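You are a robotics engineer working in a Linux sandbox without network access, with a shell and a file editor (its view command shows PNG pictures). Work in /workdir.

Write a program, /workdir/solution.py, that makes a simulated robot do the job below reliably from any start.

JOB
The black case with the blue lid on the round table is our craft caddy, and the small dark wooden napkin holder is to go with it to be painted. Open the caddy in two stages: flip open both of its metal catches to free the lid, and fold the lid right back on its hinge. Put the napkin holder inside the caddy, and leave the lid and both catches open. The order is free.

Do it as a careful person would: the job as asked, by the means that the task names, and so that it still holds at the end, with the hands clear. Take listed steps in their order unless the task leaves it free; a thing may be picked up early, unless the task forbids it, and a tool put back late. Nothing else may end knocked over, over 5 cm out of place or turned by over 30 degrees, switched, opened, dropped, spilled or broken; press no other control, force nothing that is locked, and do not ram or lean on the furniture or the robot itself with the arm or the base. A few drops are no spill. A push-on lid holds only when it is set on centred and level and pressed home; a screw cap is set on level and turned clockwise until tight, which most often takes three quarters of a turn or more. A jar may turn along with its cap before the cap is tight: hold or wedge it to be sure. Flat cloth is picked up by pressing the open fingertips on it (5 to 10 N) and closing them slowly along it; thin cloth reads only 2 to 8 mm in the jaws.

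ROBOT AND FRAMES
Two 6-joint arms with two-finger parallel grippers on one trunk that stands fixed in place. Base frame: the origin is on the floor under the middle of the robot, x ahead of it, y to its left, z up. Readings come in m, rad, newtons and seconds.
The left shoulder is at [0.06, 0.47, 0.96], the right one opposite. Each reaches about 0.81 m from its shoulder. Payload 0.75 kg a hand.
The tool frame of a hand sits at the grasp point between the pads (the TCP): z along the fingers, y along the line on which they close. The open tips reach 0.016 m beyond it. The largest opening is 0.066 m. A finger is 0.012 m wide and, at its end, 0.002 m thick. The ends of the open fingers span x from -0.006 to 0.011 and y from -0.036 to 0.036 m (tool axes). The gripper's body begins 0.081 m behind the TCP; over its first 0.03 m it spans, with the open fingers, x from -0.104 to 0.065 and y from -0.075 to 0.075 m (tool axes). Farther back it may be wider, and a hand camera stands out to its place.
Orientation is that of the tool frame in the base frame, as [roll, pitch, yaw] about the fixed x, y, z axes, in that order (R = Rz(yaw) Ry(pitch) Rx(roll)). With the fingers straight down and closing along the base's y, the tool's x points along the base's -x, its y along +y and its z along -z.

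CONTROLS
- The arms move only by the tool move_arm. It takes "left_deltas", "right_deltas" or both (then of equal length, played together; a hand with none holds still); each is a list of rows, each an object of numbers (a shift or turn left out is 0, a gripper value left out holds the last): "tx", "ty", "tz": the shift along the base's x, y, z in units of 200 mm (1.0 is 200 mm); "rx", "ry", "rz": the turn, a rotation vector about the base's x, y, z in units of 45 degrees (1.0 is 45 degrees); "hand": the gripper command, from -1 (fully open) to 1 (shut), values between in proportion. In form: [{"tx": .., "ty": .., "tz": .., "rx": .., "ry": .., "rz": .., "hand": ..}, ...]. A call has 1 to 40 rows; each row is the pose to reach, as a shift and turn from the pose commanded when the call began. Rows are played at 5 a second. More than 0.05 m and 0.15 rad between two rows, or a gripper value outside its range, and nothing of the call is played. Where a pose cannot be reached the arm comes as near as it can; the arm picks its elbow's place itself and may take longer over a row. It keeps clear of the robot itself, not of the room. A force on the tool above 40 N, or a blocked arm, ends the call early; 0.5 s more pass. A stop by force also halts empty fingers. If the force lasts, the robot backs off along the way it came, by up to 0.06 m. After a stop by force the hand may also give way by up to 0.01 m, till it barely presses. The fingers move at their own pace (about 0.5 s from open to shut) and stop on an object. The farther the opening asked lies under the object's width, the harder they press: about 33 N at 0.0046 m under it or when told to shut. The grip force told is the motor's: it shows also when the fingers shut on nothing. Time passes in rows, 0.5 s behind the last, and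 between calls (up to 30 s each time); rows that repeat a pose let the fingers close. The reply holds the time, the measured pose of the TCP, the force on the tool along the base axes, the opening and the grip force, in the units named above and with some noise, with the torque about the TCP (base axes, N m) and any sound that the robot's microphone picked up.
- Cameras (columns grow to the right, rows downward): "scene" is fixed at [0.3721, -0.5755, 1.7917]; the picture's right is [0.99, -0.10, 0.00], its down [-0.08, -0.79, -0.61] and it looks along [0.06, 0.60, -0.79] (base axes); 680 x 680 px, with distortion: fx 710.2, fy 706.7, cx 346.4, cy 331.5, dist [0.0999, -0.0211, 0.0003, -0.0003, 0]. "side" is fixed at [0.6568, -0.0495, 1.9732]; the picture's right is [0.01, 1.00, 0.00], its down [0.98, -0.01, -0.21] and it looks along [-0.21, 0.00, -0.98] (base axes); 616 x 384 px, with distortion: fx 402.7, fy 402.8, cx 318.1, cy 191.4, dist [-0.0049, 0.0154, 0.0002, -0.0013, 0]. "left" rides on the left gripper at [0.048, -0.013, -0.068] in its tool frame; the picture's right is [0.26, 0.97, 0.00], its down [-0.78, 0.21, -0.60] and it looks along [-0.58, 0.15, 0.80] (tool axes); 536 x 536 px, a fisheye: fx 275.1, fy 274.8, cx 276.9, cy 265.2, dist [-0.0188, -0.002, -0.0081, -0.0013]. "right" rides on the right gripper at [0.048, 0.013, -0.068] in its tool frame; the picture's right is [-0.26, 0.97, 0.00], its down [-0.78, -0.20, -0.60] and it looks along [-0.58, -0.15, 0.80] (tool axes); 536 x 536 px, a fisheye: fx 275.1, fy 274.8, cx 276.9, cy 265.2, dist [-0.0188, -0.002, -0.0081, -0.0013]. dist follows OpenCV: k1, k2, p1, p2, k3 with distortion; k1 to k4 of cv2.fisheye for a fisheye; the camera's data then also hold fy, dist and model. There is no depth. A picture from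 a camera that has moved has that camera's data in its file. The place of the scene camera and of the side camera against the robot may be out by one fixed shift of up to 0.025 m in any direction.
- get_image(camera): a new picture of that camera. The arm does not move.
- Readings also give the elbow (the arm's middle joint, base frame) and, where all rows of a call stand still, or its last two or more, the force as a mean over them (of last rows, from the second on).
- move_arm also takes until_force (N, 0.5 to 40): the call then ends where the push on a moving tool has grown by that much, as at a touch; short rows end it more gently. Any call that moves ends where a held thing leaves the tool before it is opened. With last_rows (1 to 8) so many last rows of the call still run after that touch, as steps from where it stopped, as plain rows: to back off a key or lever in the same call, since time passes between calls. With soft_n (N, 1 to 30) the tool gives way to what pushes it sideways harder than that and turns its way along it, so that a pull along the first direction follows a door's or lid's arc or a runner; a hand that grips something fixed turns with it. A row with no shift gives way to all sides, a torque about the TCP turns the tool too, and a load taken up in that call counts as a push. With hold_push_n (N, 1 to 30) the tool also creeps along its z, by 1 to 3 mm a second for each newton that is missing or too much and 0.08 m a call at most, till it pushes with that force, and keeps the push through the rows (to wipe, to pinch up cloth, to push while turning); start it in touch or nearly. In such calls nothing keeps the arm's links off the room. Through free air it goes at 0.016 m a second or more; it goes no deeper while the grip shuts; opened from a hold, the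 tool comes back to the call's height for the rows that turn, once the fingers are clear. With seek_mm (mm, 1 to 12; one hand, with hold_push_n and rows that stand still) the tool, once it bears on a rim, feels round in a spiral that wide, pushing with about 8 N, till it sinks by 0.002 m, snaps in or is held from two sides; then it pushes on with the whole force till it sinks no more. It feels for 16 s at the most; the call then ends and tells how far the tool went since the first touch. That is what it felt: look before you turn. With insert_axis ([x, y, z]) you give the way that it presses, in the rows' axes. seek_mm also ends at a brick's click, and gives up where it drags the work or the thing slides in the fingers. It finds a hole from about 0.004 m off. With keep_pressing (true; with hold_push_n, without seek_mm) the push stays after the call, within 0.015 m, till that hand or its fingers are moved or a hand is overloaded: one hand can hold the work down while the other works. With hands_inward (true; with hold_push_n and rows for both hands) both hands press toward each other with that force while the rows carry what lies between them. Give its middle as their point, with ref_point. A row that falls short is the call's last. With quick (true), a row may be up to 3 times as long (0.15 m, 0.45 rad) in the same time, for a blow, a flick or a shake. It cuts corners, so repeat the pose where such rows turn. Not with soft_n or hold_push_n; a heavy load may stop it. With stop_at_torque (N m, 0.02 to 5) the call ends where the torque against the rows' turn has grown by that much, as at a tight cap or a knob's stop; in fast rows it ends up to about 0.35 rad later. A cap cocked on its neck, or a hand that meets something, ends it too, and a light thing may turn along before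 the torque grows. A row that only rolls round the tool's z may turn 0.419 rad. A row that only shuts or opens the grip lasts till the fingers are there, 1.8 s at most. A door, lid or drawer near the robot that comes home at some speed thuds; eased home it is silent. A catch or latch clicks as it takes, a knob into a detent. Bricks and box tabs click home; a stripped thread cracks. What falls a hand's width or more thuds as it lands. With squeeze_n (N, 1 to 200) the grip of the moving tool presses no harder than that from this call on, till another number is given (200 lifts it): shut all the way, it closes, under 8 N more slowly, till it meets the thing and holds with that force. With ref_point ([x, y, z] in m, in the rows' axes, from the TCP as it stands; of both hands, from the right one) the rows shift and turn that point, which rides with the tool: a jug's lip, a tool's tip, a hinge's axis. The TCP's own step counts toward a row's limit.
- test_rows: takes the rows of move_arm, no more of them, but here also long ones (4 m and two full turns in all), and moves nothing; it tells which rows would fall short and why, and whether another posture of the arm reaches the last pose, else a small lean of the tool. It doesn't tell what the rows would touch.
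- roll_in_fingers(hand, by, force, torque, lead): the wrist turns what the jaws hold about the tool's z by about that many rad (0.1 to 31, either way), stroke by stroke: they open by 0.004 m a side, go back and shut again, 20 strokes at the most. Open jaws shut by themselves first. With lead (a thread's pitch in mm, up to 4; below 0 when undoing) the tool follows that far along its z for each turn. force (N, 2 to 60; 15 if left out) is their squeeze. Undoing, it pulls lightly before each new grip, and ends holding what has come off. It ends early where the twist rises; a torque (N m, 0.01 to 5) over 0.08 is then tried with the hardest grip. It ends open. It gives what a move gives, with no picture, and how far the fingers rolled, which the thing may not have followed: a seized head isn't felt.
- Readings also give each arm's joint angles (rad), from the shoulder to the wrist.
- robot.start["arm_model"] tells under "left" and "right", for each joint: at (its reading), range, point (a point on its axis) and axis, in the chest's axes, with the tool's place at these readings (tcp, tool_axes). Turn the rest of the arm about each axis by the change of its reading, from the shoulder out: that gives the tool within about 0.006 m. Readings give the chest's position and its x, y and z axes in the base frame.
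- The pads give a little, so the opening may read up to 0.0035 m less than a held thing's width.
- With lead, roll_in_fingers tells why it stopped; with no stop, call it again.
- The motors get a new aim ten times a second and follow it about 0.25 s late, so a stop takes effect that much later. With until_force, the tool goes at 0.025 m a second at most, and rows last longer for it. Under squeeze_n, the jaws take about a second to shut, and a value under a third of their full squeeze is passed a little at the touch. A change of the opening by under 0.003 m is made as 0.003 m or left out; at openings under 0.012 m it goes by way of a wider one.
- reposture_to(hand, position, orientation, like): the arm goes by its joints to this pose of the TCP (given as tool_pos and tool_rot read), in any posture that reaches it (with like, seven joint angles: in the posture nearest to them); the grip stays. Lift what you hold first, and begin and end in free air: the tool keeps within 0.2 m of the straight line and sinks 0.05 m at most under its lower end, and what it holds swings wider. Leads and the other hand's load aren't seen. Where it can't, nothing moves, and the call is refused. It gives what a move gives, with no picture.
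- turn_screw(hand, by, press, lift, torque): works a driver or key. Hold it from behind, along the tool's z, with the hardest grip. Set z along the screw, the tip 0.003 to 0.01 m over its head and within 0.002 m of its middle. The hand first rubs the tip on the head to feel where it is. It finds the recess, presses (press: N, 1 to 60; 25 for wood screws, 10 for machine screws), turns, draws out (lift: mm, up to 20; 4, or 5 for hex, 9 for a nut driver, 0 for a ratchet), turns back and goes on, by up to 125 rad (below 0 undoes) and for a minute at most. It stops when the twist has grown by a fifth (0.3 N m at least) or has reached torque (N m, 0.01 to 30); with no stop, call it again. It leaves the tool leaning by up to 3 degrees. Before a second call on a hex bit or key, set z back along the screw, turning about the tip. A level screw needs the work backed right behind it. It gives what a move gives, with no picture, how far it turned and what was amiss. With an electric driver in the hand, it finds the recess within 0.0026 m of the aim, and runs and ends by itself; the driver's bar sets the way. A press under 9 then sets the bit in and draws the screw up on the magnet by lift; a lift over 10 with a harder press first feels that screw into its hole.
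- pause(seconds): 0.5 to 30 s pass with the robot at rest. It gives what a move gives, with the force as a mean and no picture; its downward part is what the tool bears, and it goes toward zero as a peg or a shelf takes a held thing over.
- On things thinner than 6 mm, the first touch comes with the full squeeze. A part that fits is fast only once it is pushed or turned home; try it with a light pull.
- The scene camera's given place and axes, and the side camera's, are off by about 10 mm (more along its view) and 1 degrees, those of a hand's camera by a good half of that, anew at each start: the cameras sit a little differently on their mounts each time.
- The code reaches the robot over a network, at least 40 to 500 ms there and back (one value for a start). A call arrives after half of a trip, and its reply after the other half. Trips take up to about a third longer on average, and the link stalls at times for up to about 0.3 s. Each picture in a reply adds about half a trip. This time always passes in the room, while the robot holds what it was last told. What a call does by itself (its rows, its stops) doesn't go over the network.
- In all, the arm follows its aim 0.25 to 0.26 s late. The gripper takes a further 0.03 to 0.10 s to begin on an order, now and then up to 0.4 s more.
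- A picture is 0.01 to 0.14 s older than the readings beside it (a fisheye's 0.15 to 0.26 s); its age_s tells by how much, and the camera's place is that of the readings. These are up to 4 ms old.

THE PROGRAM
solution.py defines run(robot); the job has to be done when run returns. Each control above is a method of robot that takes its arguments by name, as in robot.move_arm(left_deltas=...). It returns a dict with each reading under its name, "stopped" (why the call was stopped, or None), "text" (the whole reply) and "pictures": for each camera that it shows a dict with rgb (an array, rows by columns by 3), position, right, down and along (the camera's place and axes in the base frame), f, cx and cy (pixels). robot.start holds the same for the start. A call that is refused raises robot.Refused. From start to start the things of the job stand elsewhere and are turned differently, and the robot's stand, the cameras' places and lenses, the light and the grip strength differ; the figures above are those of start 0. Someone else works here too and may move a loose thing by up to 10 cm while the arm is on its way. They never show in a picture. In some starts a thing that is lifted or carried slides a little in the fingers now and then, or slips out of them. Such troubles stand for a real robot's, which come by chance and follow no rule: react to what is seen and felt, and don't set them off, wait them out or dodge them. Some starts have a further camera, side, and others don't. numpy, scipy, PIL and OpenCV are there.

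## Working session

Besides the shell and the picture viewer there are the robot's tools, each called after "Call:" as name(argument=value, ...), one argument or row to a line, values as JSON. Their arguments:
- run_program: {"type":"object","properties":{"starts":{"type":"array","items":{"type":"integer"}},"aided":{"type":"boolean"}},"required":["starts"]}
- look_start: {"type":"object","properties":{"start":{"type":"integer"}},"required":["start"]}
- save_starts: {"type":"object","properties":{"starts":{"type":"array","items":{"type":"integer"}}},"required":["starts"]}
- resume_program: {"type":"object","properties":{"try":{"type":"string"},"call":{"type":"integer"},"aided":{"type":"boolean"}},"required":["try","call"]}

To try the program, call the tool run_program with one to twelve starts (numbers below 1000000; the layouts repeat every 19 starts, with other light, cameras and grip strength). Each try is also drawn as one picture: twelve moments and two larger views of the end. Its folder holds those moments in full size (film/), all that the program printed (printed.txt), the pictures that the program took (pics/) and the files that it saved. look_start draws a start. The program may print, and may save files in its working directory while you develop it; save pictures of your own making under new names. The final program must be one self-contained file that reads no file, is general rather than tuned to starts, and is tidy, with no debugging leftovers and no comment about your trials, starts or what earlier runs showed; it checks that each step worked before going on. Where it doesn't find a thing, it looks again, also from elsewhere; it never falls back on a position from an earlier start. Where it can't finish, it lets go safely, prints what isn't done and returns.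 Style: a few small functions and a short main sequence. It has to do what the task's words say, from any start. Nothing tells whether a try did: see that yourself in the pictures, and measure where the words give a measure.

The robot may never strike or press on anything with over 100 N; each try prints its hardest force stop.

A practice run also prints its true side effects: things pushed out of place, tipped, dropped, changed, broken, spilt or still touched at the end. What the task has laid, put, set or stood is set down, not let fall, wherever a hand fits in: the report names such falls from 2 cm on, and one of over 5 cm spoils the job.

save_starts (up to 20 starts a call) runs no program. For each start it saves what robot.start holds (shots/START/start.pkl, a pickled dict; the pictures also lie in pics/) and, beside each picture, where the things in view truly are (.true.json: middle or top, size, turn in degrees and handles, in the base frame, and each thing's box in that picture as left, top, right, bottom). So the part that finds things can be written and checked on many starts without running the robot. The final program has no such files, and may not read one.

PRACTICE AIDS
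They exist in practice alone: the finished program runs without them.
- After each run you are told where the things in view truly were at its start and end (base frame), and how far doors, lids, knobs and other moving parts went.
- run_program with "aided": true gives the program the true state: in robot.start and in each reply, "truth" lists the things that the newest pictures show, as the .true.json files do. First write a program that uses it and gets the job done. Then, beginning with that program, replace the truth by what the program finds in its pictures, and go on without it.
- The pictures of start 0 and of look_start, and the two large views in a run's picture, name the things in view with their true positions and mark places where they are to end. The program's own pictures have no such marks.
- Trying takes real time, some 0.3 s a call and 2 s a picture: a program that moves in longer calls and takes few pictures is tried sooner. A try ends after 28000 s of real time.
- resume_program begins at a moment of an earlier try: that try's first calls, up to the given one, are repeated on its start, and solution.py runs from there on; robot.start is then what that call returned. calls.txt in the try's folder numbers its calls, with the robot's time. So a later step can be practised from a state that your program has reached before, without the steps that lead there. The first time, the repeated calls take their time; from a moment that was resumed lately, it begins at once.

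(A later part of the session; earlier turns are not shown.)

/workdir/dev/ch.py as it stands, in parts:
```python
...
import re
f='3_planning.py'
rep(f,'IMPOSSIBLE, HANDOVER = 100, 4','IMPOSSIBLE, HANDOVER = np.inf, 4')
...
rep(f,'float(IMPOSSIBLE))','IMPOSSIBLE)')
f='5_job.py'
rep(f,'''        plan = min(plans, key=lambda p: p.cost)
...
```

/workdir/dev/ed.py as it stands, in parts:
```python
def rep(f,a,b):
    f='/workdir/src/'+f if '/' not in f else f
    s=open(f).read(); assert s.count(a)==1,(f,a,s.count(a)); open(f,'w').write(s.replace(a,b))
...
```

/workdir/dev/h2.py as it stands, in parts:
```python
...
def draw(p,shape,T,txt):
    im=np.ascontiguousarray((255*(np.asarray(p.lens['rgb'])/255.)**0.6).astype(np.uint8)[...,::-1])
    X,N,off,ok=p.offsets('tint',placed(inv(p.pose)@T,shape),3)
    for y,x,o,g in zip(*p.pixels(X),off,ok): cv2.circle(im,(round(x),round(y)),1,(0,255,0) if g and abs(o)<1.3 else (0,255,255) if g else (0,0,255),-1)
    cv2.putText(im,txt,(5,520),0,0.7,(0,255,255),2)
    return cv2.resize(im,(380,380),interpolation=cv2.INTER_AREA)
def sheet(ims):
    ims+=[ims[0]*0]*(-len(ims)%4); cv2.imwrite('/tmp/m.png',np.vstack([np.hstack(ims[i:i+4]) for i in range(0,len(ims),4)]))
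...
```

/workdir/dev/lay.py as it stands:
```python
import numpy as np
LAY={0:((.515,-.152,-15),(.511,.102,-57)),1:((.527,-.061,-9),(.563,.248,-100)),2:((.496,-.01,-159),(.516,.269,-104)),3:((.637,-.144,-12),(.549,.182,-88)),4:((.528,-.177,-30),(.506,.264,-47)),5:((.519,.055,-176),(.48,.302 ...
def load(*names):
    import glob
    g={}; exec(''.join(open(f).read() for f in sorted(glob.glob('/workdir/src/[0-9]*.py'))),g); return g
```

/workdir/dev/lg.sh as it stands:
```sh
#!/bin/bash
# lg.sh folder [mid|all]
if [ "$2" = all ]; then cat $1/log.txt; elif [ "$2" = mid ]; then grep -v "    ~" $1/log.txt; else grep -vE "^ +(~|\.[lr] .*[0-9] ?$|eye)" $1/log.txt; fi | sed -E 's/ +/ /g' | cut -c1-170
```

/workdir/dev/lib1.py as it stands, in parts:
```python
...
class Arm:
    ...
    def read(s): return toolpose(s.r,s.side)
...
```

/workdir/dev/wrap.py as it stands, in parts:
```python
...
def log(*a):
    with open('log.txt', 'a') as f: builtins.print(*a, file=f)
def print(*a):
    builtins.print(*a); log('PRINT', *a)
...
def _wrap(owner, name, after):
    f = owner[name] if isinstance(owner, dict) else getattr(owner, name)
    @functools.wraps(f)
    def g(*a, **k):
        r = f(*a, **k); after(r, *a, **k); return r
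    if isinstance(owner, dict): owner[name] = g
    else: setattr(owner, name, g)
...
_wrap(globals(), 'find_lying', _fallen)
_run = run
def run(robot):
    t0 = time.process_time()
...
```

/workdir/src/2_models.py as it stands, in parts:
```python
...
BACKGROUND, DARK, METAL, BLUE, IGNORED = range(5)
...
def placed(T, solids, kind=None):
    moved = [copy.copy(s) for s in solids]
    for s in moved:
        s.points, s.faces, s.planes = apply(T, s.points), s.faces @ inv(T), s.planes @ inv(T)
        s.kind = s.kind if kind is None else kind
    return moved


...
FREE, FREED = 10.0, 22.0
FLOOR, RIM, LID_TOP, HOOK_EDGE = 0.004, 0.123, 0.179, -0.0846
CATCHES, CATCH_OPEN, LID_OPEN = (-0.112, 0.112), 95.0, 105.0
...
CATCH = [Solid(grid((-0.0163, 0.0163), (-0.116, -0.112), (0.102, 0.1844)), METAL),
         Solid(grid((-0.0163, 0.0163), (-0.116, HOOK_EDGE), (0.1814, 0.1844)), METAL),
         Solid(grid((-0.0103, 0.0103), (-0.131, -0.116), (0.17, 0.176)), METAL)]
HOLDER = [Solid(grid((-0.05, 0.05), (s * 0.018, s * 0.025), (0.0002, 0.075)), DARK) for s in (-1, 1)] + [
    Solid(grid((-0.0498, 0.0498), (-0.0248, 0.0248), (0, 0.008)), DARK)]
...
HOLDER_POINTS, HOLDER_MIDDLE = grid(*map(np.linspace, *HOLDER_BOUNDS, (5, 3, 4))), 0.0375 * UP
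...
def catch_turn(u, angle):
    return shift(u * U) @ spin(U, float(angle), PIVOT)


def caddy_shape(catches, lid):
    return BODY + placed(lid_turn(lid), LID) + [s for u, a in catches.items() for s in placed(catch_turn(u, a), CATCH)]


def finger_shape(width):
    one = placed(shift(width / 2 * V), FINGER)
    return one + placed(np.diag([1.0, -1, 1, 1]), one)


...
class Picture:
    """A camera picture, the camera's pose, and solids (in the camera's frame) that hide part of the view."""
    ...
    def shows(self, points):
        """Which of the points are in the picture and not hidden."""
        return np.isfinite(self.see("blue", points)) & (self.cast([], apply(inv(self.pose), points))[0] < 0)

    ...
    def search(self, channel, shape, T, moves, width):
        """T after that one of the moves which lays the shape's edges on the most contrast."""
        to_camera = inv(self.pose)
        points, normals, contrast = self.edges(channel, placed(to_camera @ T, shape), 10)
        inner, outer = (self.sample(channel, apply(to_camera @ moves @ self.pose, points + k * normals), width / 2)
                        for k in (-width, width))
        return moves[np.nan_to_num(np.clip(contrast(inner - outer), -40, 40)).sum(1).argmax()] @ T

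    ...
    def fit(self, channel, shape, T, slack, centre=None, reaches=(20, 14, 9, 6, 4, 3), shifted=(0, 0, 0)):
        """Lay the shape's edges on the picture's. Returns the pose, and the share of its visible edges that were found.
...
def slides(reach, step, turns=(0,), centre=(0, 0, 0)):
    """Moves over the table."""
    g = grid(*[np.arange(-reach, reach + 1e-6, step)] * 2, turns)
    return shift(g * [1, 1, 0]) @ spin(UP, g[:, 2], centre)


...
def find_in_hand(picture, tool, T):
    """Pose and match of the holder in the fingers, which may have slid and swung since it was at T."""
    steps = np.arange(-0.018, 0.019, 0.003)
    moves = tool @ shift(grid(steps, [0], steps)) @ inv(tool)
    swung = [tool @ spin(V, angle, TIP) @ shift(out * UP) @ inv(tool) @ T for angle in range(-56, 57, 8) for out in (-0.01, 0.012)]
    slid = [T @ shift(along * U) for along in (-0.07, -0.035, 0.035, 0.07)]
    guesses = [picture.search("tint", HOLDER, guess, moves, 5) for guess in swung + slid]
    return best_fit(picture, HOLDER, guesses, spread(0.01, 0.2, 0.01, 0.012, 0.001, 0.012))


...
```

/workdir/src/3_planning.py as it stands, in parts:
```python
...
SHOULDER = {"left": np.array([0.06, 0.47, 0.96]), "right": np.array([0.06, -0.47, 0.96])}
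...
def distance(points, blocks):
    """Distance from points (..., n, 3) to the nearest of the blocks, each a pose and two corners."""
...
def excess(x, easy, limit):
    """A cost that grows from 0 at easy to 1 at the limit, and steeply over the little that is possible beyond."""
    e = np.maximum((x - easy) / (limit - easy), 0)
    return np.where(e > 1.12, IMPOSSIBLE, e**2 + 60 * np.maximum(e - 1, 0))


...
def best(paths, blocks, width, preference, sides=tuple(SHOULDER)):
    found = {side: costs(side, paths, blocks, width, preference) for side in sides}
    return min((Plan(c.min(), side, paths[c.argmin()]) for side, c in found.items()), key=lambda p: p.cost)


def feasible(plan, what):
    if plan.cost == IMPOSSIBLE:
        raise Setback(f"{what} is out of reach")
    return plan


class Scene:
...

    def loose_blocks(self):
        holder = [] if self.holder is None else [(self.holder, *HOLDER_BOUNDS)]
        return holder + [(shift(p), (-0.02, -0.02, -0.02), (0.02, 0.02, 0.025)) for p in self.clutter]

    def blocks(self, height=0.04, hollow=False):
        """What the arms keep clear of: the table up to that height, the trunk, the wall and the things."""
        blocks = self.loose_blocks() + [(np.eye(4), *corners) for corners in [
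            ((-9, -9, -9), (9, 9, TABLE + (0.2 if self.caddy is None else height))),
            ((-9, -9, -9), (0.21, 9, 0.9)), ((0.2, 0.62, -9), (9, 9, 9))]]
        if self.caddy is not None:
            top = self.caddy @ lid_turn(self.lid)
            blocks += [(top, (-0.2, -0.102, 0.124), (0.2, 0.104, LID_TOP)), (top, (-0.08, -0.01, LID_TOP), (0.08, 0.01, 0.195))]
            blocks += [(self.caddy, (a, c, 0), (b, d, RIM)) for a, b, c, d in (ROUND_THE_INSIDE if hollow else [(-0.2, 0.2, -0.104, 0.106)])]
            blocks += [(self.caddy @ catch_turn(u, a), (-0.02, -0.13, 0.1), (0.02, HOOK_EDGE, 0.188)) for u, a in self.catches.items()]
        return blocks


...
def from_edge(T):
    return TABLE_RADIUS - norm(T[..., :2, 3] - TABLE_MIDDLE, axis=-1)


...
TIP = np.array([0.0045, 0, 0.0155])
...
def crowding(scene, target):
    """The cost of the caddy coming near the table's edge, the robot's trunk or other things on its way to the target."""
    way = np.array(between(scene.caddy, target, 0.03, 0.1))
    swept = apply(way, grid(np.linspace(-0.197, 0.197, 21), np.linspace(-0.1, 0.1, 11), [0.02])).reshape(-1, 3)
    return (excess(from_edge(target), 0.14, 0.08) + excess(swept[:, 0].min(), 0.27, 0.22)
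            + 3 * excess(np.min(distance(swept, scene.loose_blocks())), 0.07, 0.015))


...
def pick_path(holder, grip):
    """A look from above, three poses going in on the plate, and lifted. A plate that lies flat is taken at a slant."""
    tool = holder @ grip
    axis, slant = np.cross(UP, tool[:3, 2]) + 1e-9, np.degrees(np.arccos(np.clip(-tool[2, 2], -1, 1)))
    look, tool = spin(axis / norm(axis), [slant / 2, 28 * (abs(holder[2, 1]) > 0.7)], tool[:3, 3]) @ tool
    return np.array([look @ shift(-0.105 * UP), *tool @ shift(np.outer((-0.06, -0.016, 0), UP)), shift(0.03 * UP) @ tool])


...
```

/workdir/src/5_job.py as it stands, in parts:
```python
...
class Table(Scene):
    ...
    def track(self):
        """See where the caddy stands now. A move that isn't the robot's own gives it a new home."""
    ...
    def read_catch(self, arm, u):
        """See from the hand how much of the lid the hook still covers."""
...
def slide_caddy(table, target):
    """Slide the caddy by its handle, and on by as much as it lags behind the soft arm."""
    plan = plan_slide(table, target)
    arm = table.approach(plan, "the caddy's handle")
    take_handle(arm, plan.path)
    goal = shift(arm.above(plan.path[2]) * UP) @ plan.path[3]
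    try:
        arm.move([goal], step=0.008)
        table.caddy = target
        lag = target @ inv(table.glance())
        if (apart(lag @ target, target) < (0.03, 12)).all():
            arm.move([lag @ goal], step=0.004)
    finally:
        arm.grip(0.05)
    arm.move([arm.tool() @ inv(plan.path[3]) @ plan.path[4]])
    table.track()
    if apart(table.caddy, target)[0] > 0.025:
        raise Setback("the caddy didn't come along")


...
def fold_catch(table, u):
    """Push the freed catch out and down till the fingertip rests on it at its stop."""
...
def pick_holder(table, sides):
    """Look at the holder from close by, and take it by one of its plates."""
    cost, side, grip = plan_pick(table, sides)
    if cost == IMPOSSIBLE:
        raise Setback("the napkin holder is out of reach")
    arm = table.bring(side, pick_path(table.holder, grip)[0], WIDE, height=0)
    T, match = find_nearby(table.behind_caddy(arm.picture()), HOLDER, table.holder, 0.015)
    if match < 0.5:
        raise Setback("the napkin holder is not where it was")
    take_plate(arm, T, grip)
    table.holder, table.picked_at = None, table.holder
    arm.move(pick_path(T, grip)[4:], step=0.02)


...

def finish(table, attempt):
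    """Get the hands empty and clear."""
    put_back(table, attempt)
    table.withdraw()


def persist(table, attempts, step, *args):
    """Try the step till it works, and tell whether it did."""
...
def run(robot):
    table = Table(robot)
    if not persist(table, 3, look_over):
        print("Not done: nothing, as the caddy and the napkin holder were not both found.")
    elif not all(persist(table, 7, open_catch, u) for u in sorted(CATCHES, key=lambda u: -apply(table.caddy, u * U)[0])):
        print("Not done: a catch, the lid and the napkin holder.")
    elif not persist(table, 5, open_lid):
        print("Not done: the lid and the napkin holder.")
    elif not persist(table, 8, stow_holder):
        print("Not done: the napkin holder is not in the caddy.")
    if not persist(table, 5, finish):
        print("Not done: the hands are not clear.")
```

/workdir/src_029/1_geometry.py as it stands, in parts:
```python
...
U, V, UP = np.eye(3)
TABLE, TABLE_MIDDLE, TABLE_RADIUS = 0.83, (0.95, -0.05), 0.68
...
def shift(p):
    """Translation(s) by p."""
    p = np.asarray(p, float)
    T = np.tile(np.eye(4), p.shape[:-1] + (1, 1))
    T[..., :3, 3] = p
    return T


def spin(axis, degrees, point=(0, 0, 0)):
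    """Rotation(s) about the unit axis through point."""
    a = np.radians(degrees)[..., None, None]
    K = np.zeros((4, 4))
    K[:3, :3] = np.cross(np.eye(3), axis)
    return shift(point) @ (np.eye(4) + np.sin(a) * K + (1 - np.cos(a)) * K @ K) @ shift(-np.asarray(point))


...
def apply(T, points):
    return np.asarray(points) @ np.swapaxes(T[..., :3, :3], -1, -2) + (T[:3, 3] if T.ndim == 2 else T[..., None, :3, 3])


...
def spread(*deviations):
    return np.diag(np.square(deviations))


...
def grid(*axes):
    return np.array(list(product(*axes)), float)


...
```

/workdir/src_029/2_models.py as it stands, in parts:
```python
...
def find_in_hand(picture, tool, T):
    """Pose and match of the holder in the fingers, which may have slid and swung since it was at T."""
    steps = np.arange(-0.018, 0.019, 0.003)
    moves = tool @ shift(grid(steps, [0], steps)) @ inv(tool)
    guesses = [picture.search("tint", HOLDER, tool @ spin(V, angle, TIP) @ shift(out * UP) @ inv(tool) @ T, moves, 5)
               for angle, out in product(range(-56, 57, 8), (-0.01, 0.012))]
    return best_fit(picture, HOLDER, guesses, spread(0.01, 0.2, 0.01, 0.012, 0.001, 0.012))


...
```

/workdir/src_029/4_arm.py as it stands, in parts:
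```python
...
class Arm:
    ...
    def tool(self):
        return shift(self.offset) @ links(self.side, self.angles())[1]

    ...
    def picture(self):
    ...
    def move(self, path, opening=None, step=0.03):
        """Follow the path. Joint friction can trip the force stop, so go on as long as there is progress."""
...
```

```bash
cd /workdir && dev/lg.sh runs/033_start74 all | sed -n '/== pick_holder/,/held #123/p' | grep -v "~err" | cut -c1-150; dev/lg.sh runs/033_start78 all | sed -n '/== pick_holder/,/nearby #131/p' | grep -v "~err" | cut -c1-150; ls runs/033_start74/pics | grep png | tail -24 | tr '\n' ' '
```

```text
== pick_holder #111
 pick 3.3 left 45
 ~route l legs 3 gap min 41 ends 56 41
 .l #113 n42 tip[ 176 -211 137] F[ 2 -2 6] w66.0 d0.401 
 nearby #114 m0.84 [ 2.4 2. -0.4] [0.2 0.4 0.3] TRUE 95 95 105 too[0.589, 0.045, 0.891]174.0/0 nap[0.491, 0.253, 0.867]178.0/0
 .l #115 n5 tip[ 171 -215 82] F[ 1 -1 7] w40.0 d0.313 
 .l #116 n4 tip[ 140 -219 50] F[-10 5 4] w40.0 d0.325 
 .l #117 n4 tip[ 128 -220 38] F[-10 5 4] w22.0 d0.332 
 .l #118 n3 tip[ 128 -220 39] F[-8 5 3] w6.4 d0.333 
 .l #119 n3 tip[ 131 -219 64] F[ 3 -1 -10] w6.4 d0.338 
 held #120 m0.87 tilt 0 tip [-18 22 38] was [-20 22 38] turn 0 [495 252 893] [0.488, 0.255, 0.893]178.0/0
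 plan the inside of the caddy left cost 1.8 z [-0.7 -0. -0.71] d0.561
 ~route l legs 3 gap min -15 ends -15 31
 .l #121 n37 tip[ 41 -25 191] F[-15 17 -5] w6.4 d0.555 
 held #123 m0.84 tilt 1 tip [82 22 38] was [-18 22 38] turn 0 [ 466 58 1020] [0.561, 0.053, 1.021]175.0/1
== pick_holder #119
 pick 9.2 left -60
 ~route l legs 1 gap min 58 ends 75 58
 .l #120 n25 tip[-152 -329 123] F[-4 1 4] w65.9 d0.516 
 nearby #121 m0.82 [-10. -2.3 -1.2] [ 1.2 -0. -0.3] TRUE 95 95 105 too[0.495, -0.011, 0.891]-159.0/0 nap[0.516, 0.269, 0.867]-104.0/0
 .l #122 n6 tip[-145 -312 66] F[-14 -3 2] w40.0 d0.508 
 .l #123 n4 tip[-124 -282 47] F[4 0 5] w40.0 d0.495 
 .l #124 n4 tip[-116 -271 38] F[2 0 5] w22.1 d0.492 
 .l #125 n3 tip[-116 -270 38] F[4 1 5] w6.4 d0.491 
 .l #126 n3 tip[-114 -272 64] F[ 2 0 -10] w6.4 d0.492 
 held #127 m0.86 tilt 2 tip [21 22 37] was [20 22 38] turn 1 [512 260 893] [0.514, 0.269, 0.894]-104.0/1
== hand_over #127
 ~route l legs 3 gap min -8 ends -8 47
 .l #128 n37 tip[ 88 -77 207] F[2 0 4] w6.4 d0.535 
 held #129 m0.83 tilt 4 tip [20 22 38] was [21 22 37] turn 4 [ 391 1 1036] [0.395, 0.005, 1.036]-119.0/4
 ~route r legs 2 gap min 17 ends 218 17
 .r #130 n25 tip[151 24 282] F[1 1 7] w65.9 d0.457 
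 nearby #131 m0.87 [ 8.9 -7.1 -1.7] [-2.3 0.4 0.5] TRUE 92 95 105 too[0.495, -0.011, 0.891]-159.0/0 nap[0.395, 0.005, 1.036]-119.0/4
126_scene.png 127_scene.png 128_side.png 130_left.png 132_left.png 136_left.png 142_left.png 145_scene.png 146_left.png 147_scene.png 148_left.png 150_scene.png 151_left.png 152_left.png 159_left.png 163_left.png 166_left.png 168_scene.png 169_left.png 172_scene.png 173_left.png 174_left.png 178_left.png 185_left.png 
```

```bash
cd /workdir/dev && cat > k1.py <<'E'
# data set: hand pictures with the caddy registered, and the true catch angles
from lay import *; globals().update(load()); import pickle,glob,sys,re,json,os
from multiprocessing import Pool
def one(d):
    L=open(d+'/log.txt').read().split('\n'); out=[]
    pics={f:cv2.resize(cv2.imread(f),(64,64),interpolation=cv2.INTER_AREA).astype(float) for s in SHOULDER for f in glob.glob(f'{d}/pics/*_{s}.png')}
    tr=None
    for i,l in enumerate(L):
        m=re.search(r'TRUE (-?\d+) (-?\d+) (-?\d+) too\[([-\d.]+), ([-\d.]+), [\d.]+\]([-\d.]+)',l)
        if m: tr=[float(x) for x in m.groups()]
        m=re.match(r'\s+(register .|fallen) #(\d+)',l)
        if not m or tr is None: continue
        kind='fall' if m[1]=='fallen' else 'reg'
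        if kind=='reg' and 'catches' not in L[i+1]: continue
        ov=cv2.resize(cv2.imread(f'{d}/ov{int(m[2]):03d}_{kind}.jpg'),(64,64),interpolation=cv2.INTER_AREA)
        f=min(pics,key=lambda f:np.abs(pics[f]-ov).mean())
        lens=json.load(open(f[:-3]+'json')); lens['rgb']=cv2.imread(f)[...,::-1]
        p=Picture(lens); C=shift([tr[3],tr[4],TABLE])@spin(UP,tr[5]); shape=caddy_shape(dict(zip(CATCHES,tr[:2])),tr[2])
        T=p.search('blue',shape,C,slides(0.032,0.008),8); T,mm=p.fit('blue',shape,T,spread(.07,.07,.07,.02,.02,.02),p.pose)
        del lens['rgb']
        out.append((f,lens,C@inv(T)@p.pose,C,tr[:3],mm))
    return out
ds=[d for d in sorted(glob.glob('/workdir/runs/02[6-9]_*')+glob.glob('/workdir/runs/033_*')) if os.path.exists(d+'/log.txt')]
D=sum(Pool(2).map(one,ds,1),[]); pickle.dump(D,open('k.pkl','wb')); print(len(D), np.percentile([d[-1] for d in D],[0,5,25,50]))
E
time ./py k1.py
```

```text
multiprocessing.pool.RemoteTraceback: 
"""
Traceback (most recent call last):
  File "/workdir/dev/k1.py", line 16, in one
    f=min(pics,key=lambda f:np.abs(pics[f]-ov).mean())
ValueError: min() iterable argument is empty
"""

The above exception was the direct cause of the following exception:

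Traceback (most recent call last):
  File "/workdir/dev/k1.py", line 24, in <module>
    D=sum(Pool(2).map(one,ds,1),[]); pickle.dump(D,open('k.pkl','wb')); print(len(D), np.percentile([d[-1] for d in D],[0,5,25,50]))
          ~~~~~~~~~~~^^^^^^^^^^
ValueError: min() iterable argument is empty

real	0m28.682s
user	0m40.541s
sys	0m1.695s
```

```bash
cd /workdir/dev && for d in ../runs/02[6-9]_* ../runs/033_*; do echo -n "$(basename $d):$(ls $d/pics 2>/dev/null | grep -c png) "; done; df -h /workdir | tail -1; sed -i "s/    tr=None/    tr=None\n    if len(pics)<8: return []/; s/        lens=json/        if np.abs(pics[f]-ov).mean()>6: continue\n        lens=json/" k1.py; time ./py k1.py
```

```text
026_start32:0 026_start34:0 026_start35:0 026_start36:0 026_start37:0 026_start38:0 026_start40:0 026_start41:0 026_start42:0 026_start43:0 027_start36:70 027_start44:47 027_start45:47 027_start53:41 027_start56:53 027_start57:43 027_start60:63 027_start61:42 028_start36:95 028_start56:54 028_start57:45 028_start60:58 028_start61:44 028_start62:52 028_start63:53 028_start64:49 029_start65:65 029_start66:61 029_start67:97 029_start68:89 029_start69:55 029_start70:95 029_start71:141 029_start72:50 033_start66:52 033_start73:56 033_start74:66 033_start75:52 033_start76:46 033_start77:51 033_start78:61 033_start79:61 /dev/vda        252G  3.1G   79G   4% /
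267 [0.         0.13940887 0.51316701 0.64383562]
real	0m25.477s
user	0m40.252s
sys	0m0.786s
```

```bash
cd /workdir/dev && cat > k2.py <<'E'
from h2 import *
from multiprocessing import Pool
ANG=np.array([0,11,23,35,47,59,71,83,95.])
def read(p,C,u):
    return [p.fit('tint',CATCH,C@catch_turn(u,a),spread(*[0.01]*3,*[0.001]*3),reaches=(5,3)) for a in ANG]
def one(d):
    f,lens,P,C,tr,mm=d; lens=dict(lens,rgb=cv2.imread(f)[...,::-1]); p=Picture(lens)
    side='left' if 'left' in f else 'right'; s=1 if side=='right' else -1
    cam=np.eye(4); cam[:3,3]=(0.048,0.013*s,-0.068); cam[:3,:3]=Rotation.from_matrix(np.array([[-0.26*s,.97,0],[-.78,-.205*s,-.6],[-.58,-.15*s,.8]]).T).as_matrix()
    p.pose=P; p.cover=placed(inv(cam),finger_shape(0.066),IGNORED); out=[]
    for u,a in zip(CATCHES,tr):
        vis=p.shows(apply(C,grid([u],(-0.12,-0.15,-0.19),(0.1,0.14,0.17)))).mean()
        if vis<0.7: continue
        r=read(p,C,u); m=np.array([x[1] for x in r]); k=m.argmax()
        out.append((f,u,a,tr[2],ANG[k],m,apply(inv(C),P[:3,3])-u*U,draw(p,CATCH,r[k][0],f'{a:.0f}>{ANG[k]:.0f} {m[k]:.2f}')))
    return out
D=[d for d in pickle.load(open('k.pkl','rb')) if d[-1]>0.5]
R=sum(Pool(2).map(one,D),[]); bad=[r for r in R if abs(r[2]-r[4])>9]
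print(len(R),len(bad))
for lo,hi in ((0,5),(5,40),(40,85),(85,99)):
    S=[r for r in R if lo<=r[2]<hi]; print(lo,len(S),sum(abs(r[2]-r[4])>9 for r in S),100*np.percentile([r[5].max() for r in S],[0,10,50]))
for r in bad[:25]: print(r[0].split('start')[1],r[2:5],100*r[5],1000*r[6])
sheet([r[-1] for r in bad[:8]+[r for r in R if r[2]>40][::12][:8]])
E
time ./py k2.py
```

```text
217 17
0 39 0 [45. 48. 53.]
5 61 6 [28. 36. 48.]
40 3 1 [21. 24. 33.]
85 114 10 [37. 44. 55.]
60/pics/080_right.png (95.0, -0.0, np.float64(83.0)) [20.  7. 14. 15. 16. 23. 35. 44. 44.] [ -51. -137.  363.]
61/pics/071_right.png (95.0, -0.0, np.float64(83.0)) [21.  7. 19. 12. 19. 16. 28. 45. 43.] [ -41. -134.  340.]
56/pics/100_right.png (95.0, -0.0, np.float64(83.0)) [16. 17. 12. 11. 13. 11. 34. 40. 36.] [  48. -155.  350.]
57/pics/029_right.png (21.0, -0.0, np.float64(35.0)) [14. 24. 31. 32. 20. 17. 27. 13. 11.] [-35. -97. 362.]
57/pics/076_right.png (95.0, -0.0, np.float64(83.0)) [22.  4. 16. 10. 13. 18. 39. 40. 40.] [ -52. -135.  360.]
60/pics/084_right.png (95.0, -0.0, np.float64(83.0)) [19.  8. 12. 12. 18. 14. 40. 49. 37.] [ -50. -138.  364.]
63/pics/084_right.png (95.0, -0.0, np.float64(83.0)) [20. 26. 16. 14. 14. 13. 45. 46. 43.] [  39. -160.  344.]
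67/pics/047_right.png (21.0, -0.0, np.float64(11.0)) [11. 38. 32. 35. 13.  9. 10.  5. 14.] [-37. -89. 351.]
67/pics/074_right.png (30.0, -0.0, np.float64(47.0)) [12. 24. 36. 41. 50. 15. 13. 18. 21.] [-38. -83. 343.]
69/pics/090_right.png (95.0, -0.0, np.float64(83.0)) [17. 23. 10. 13.  7.  5. 22. 45. 41.] [  70. -171.  329.]
71/pics/079_right.png (30.0, -0.0, np.float64(47.0)) [27. 11. 33. 32. 40. 19. 20. 19. 24.] [  13. -103.  356.]
71/pics/095_right.png (95.0, -0.0, np.float64(71.0)) [21.  8. 14. 12. 21. 23. 37. 36. 27.] [ -53. -130.  350.]
76/pics/030_right.png (19.0, -0.0, np.float64(35.0)) [12. 29. 26. 32. 13. 14. 18. 18. 18.] [ -39. -100.  344.]
76/pics/063_right.png (29.0, -0.0, np.float64(47.0)) [14.  7. 34. 35. 38. 24. 24. 23. 25.] [   0. -106.  342.]
77/pics/084_right.png (95.0, -0.0, np.float64(83.0)) [26.  8. 22. 10. 19. 19. 41. 46. 36.] [ -43. -132.  348.]
78/pics/059_left.png (54.0, -0.0, np.float64(95.0)) [19. 25. 24. 43. 34. 40. 42. 39. 44.] [  18. -181.  350.]
79/pics/098_right.png (95.0, -0.0, np.float64(83.0)) [23.  6. 15. 15. 21. 23. 30. 47. 34.] [ -45. -125.  352.]
real	0m15.537s
user	0m20.332s
sys	0m1.646s
```

View /tmp/m.png

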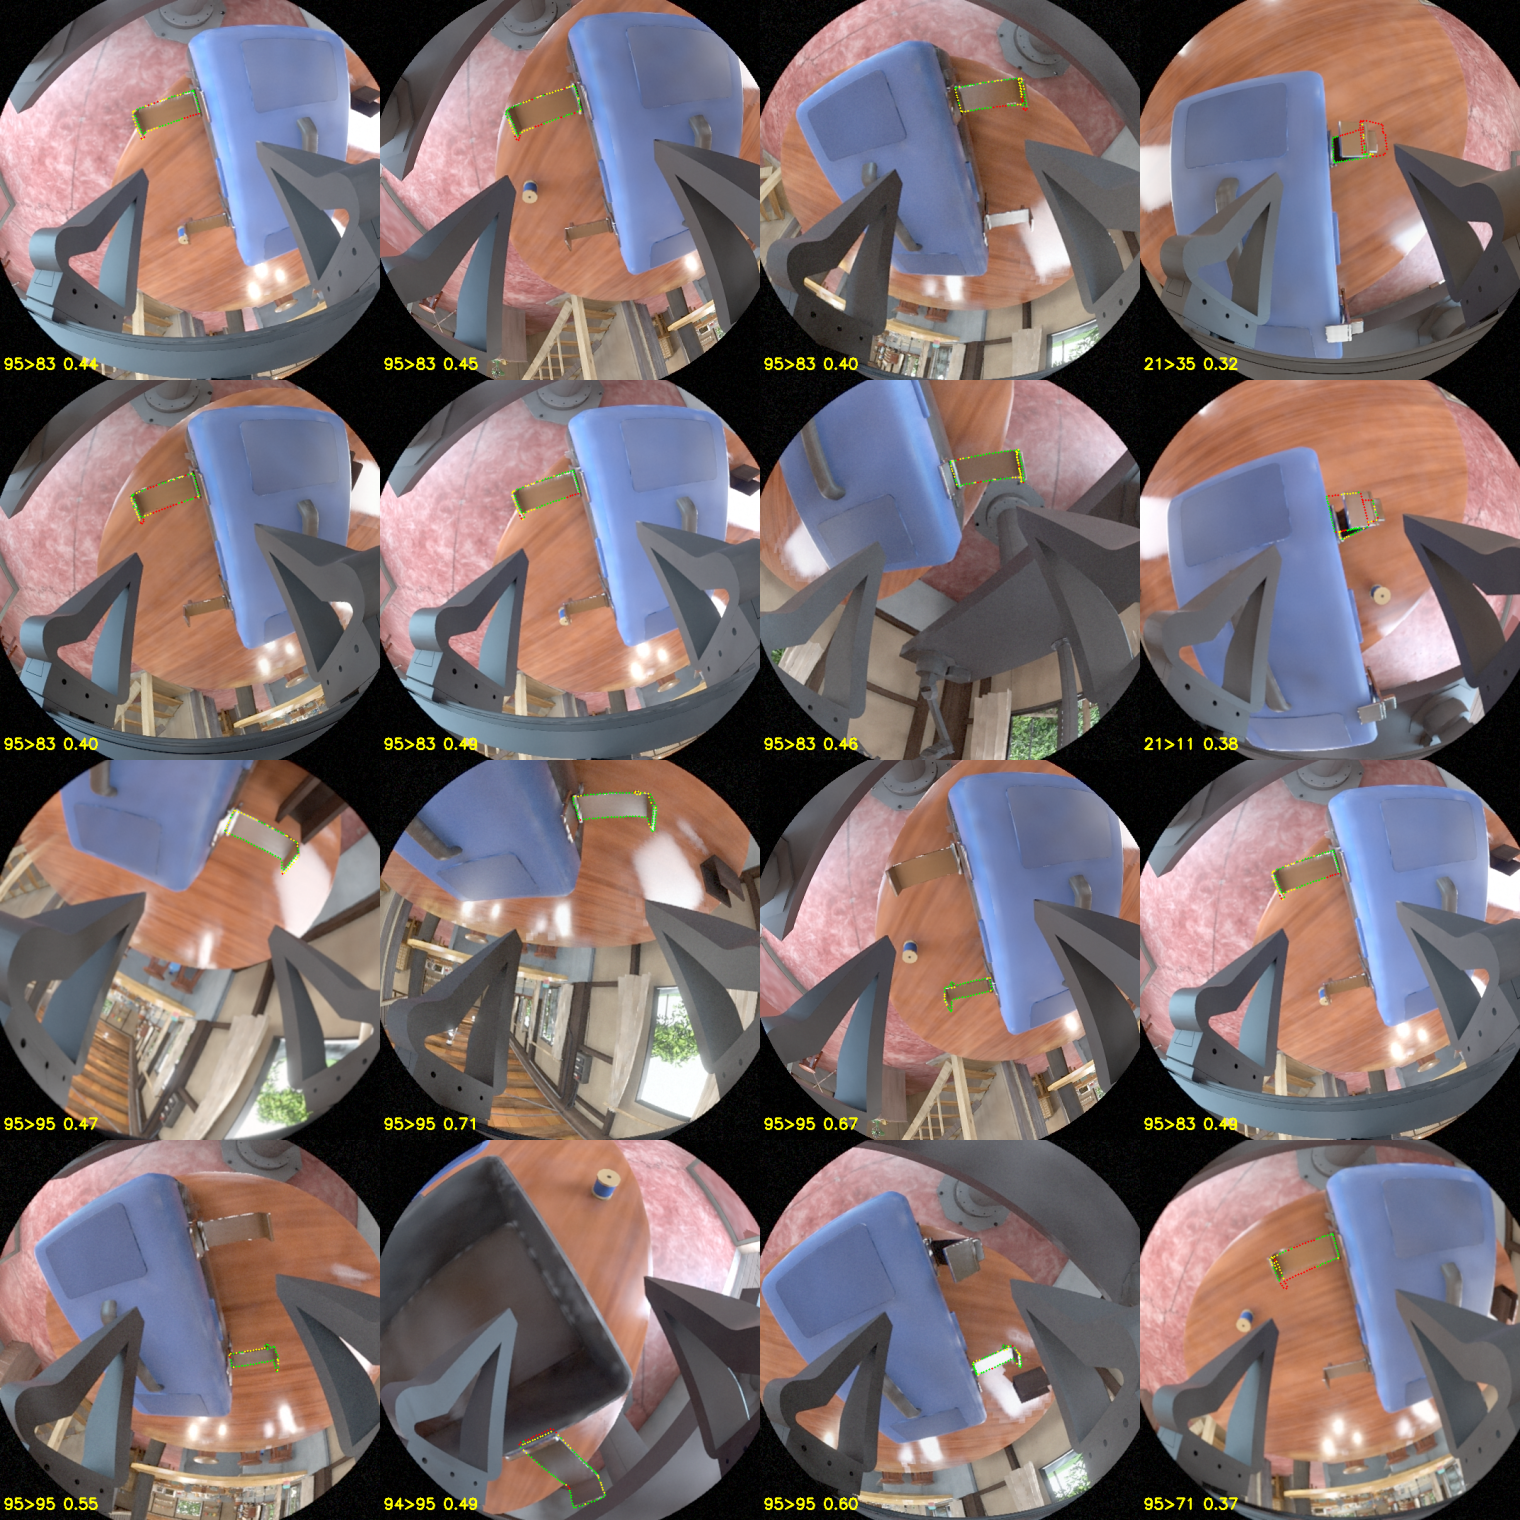

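```bash
cd /workdir && grep -H "^END" runs/0[123]?_*/log.txt | wc -l; grep -H "^END" runs/0[123]?_*/log.txt | grep -v "TRUE 95 95" | cut -c1-70
```

```text
75
runs/013_start0/log.txt:END TRUE -0 95 -0 too[0.524, -0.151, 0.891]-13
runs/015_start3/log.txt:END TRUE -0 -0 -0 too[0.637, -0.144, 0.891]-12
runs/015_start7/log.txt:END TRUE -0 -0 -0 too[0.619, -0.299, 0.891]-17
runs/015_start9/log.txt:END TRUE 0 0 -0 too[0.505, -0.287, 0.891]166.0
runs/016_start14/log.txt:END TRUE -0 3 -0 too[0.444, 0.095, 0.891]4.0/
runs/016_start18/log.txt:END TRUE 0 -0 -0 too[0.542, -0.149, 0.891]-13
runs/016_start2/log.txt:END TRUE -0 -0 -0 too[0.496, -0.008, 0.891]-15
runs/016_start3/log.txt:END TRUE -0 -0 -0 too[0.584, -0.181, 0.891]-11
runs/016_start7/log.txt:END TRUE 95 -0 -0 too[0.578, -0.315, 0.891]-17
runs/016_start9/log.txt:END TRUE 95 0 -0 too[0.45, -0.311, 0.891]162.0
runs/020_start9/log.txt:END TRUE 95 0 -0 too[0.451, -0.395, 0.891]164.
runs/021_start2/log.txt:END TRUE 68 95 105 too[0.48, 0.006, 0.891]-162
runs/025_start24/log.txt:END TRUE 88 95 105 too[0.514, 0.051, 0.891]17
runs/026_start40/log.txt:END TRUE 91 95 105 too[0.468, 0.002, 0.891]-1
runs/028_start36/log.txt:END TRUE 95 94 105 too[0.555, 0.002, 0.891]-1
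runs/029_start65/log.txt:END TRUE 95 94 105 too[0.613, -0.15, 0.891]-1
runs/029_start66/log.txt:END TRUE 95 66 -0 too[0.357, -0.178, 0.893]-3
runs/033_start74/log.txt:END TRUE 95 60 105 too[0.579, 0.014, 0.891]-1
runs/033_start78/log.txt:END TRUE 92 95 105 too[0.495, -0.011, 0.891]-
```

```bash
cd /workdir/dev; cat > /tmp/e.py <<'E'
from ed import *
rep('2_models.py','''    swung = [tool @ spin(V, angle, TIP) @ shift(out * UP) @ inv(tool) @ T for angle in range(-56, 57, 8) for out in (-0.01, 0.012)]
    slid = [T @ shift(along * U) for along in (-0.07, -0.035, 0.035, 0.07)]
    guesses = [picture.search("tint", HOLDER, guess, moves, 5) for guess in swung + slid]
''','''    guesses = [picture.search("tint", HOLDER, tool @ spin(V, angle, TIP) @ shift(out * UP) @ inv(tool) @ T, moves, 5)
               for angle, out in product(range(-56, 57, 8), (-0.01, 0.012))]
''')
rep('3_planning.py','''            blocks += [(self.caddy @ catch_turn(u, a), (-0.02, -0.13, 0.1), (0.02, HOOK_EDGE, 0.188)) for u, a in self.catches.items()]
''','''            blocks += map(self.catch_block, self.catches)
''')
rep('3_planning.py','''    def loose_blocks(self):''','''    def catch_block(self, u):
        return self.caddy @ catch_turn(u, self.catches[u]), (-0.02, -0.13, 0.1), (0.02, HOOK_EDGE, 0.188)

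    def loose_blocks(self):''')
rep('3_planning.py','''    return (excess(from_edge(target), 0.14, 0.08) + excess(swept[:, 0].min(), 0.27, 0.22)
            + 3 * excess(np.min(distance(swept, scene.loose_blocks())), 0.07, 0.015))''','''    catch_ends = np.vstack([apply(way @ catch_turn(u, a), CATCH[-1].points) for u, a in scene.catches.items()])
    body_gap, catch_gap = (np.min(distance(points, scene.loose_blocks())) for points in (swept, catch_ends))
    return (excess(from_edge(target), 0.14, 0.08) + excess(swept[:, 0].min(), 0.27, 0.22)
            + 3 * excess(body_gap, 0.07, 0.015) + 8 * excess(catch_gap, 0.05, -0.025))''')
rep('3_planning.py','''    """A look from above, three poses going in on the plate, and lifted. A plate that lies flat is taken at a slant."""''','''    """A look from above, and three poses going in on the plate. A plate that lies flat is taken at a slant."""''')
rep('3_planning.py','''    return np.array([look @ shift(-0.105 * UP), *tool @ shift(np.outer((-0.06, -0.016, 0), UP)), shift(0.03 * UP) @ tool])
''','''    return np.array([look @ shift(-0.105 * UP), *tool @ shift(np.outer((-0.06, -0.016, 0), UP))])


def plan_lift(scene, side, tool, load):
    """Off the table; and aside first, if the holder stands close to something or under a catch."""
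    aside = grid(*[np.linspace(-0.06, 0.06, 7)] * 2, [0])
    paths = shift(aside[:, None] * [[0.4], [1], [1]] + np.outer((0.003, 0.006, 0.03), UP)) @ tool
    lack = np.maximum(0.045 - distance(apply(paths @ load, HOLDER_POINTS), scene.blocks(-1)).min(2), 0)
    dislike = 100 * lack.sum(1) + 20 * norm(aside, axis=1) + 50 * np.maximum(0.08 - from_edge(paths[:, 1] @ load), 0)
    return best(paths, scene.blocks(-1), 0.007, dislike, [side])
''')
rep('5_job.py','''    arm.move(pick_path(T, grip)[4:], step=0.02)''','''    arm.move(feasible(plan_lift(table, side, arm.tool(), arm.load), "a way to lift the napkin holder").path, step=0.015)''')
rep('5_job.py','''    table.track()
    table.read_catch(arm, u)
    if table.catches[u] < FREE or not at_stop:''','''    table.track()
    if table.lid == 0:
        table.read_catch(arm, u)
    if table.catches[u] < FREE or not at_stop:''')
rep('5_job.py','''def finish(table, attempt):''','''def check_catches(table, attempt):
    """Fold a catch down once more if the holder stood so close to it that it may have been nudged."""
    table.track()
    for u in CATCHES:
        if distance(apply(table.picked_at, HOLDER_POINTS), [table.catch_block(u)]).min() < 0.04:
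            fold_catch(table, u)


def finish(table, attempt):''')
rep('5_job.py','''    if not persist(table, 5, finish):''','''    elif not persist(table, 3, check_catches):
        print("Not made sure: that both catches are still right open.")
    if not persist(table, 5, finish):''')
rep('/workdir/dev/wrap.py',"_run = run\n","_wrap(globals(), 'plan_lift', lambda r, sc, side, tool, load: log(f'  lift {r.cost:.1f}', (1000 * (r.path[-1] - tool)[:3, 3]).round()))\n_run = run\n")
E
./py /tmp/e.py; ./mk.sh; time ./py p5.py 2 5 17 18
```

```text
 2 slide[-38  32]t0c0.7s1.0 3.4l/0.6l 1.9r/0.2l slide[-24   9]t0c3.0s1.0 late2.4 earlyinf handle0.8r pick6.2left 44s
 5 slide[-70  26]t-0c0.2s1.2 2.0l/0.6l 0.2l/0.2l slide[-20 -17]t-14c0.6s0.9 late1.9 earlyinf fingertips1.1l pick3.4left 34s
17 slide[-141   51]t0c1.1s4.9 2.1l/0.6l 0.2l/0.2l slide[-24   9]t-14c2.6s2.1 late4.9 early7.1 fingertips3.7l pick4.5left 43s
18 slide[-115  -96]t-0c0.7s1.0 3.1r/1.5r 0.0r/0.2r slide[-26   0]t-14c0.2s0.9 late3.6 earlyinf handle1.2r pick9.6left 42s
real	1m26.342s
user	2m37.160s
sys	0m1.105s
```

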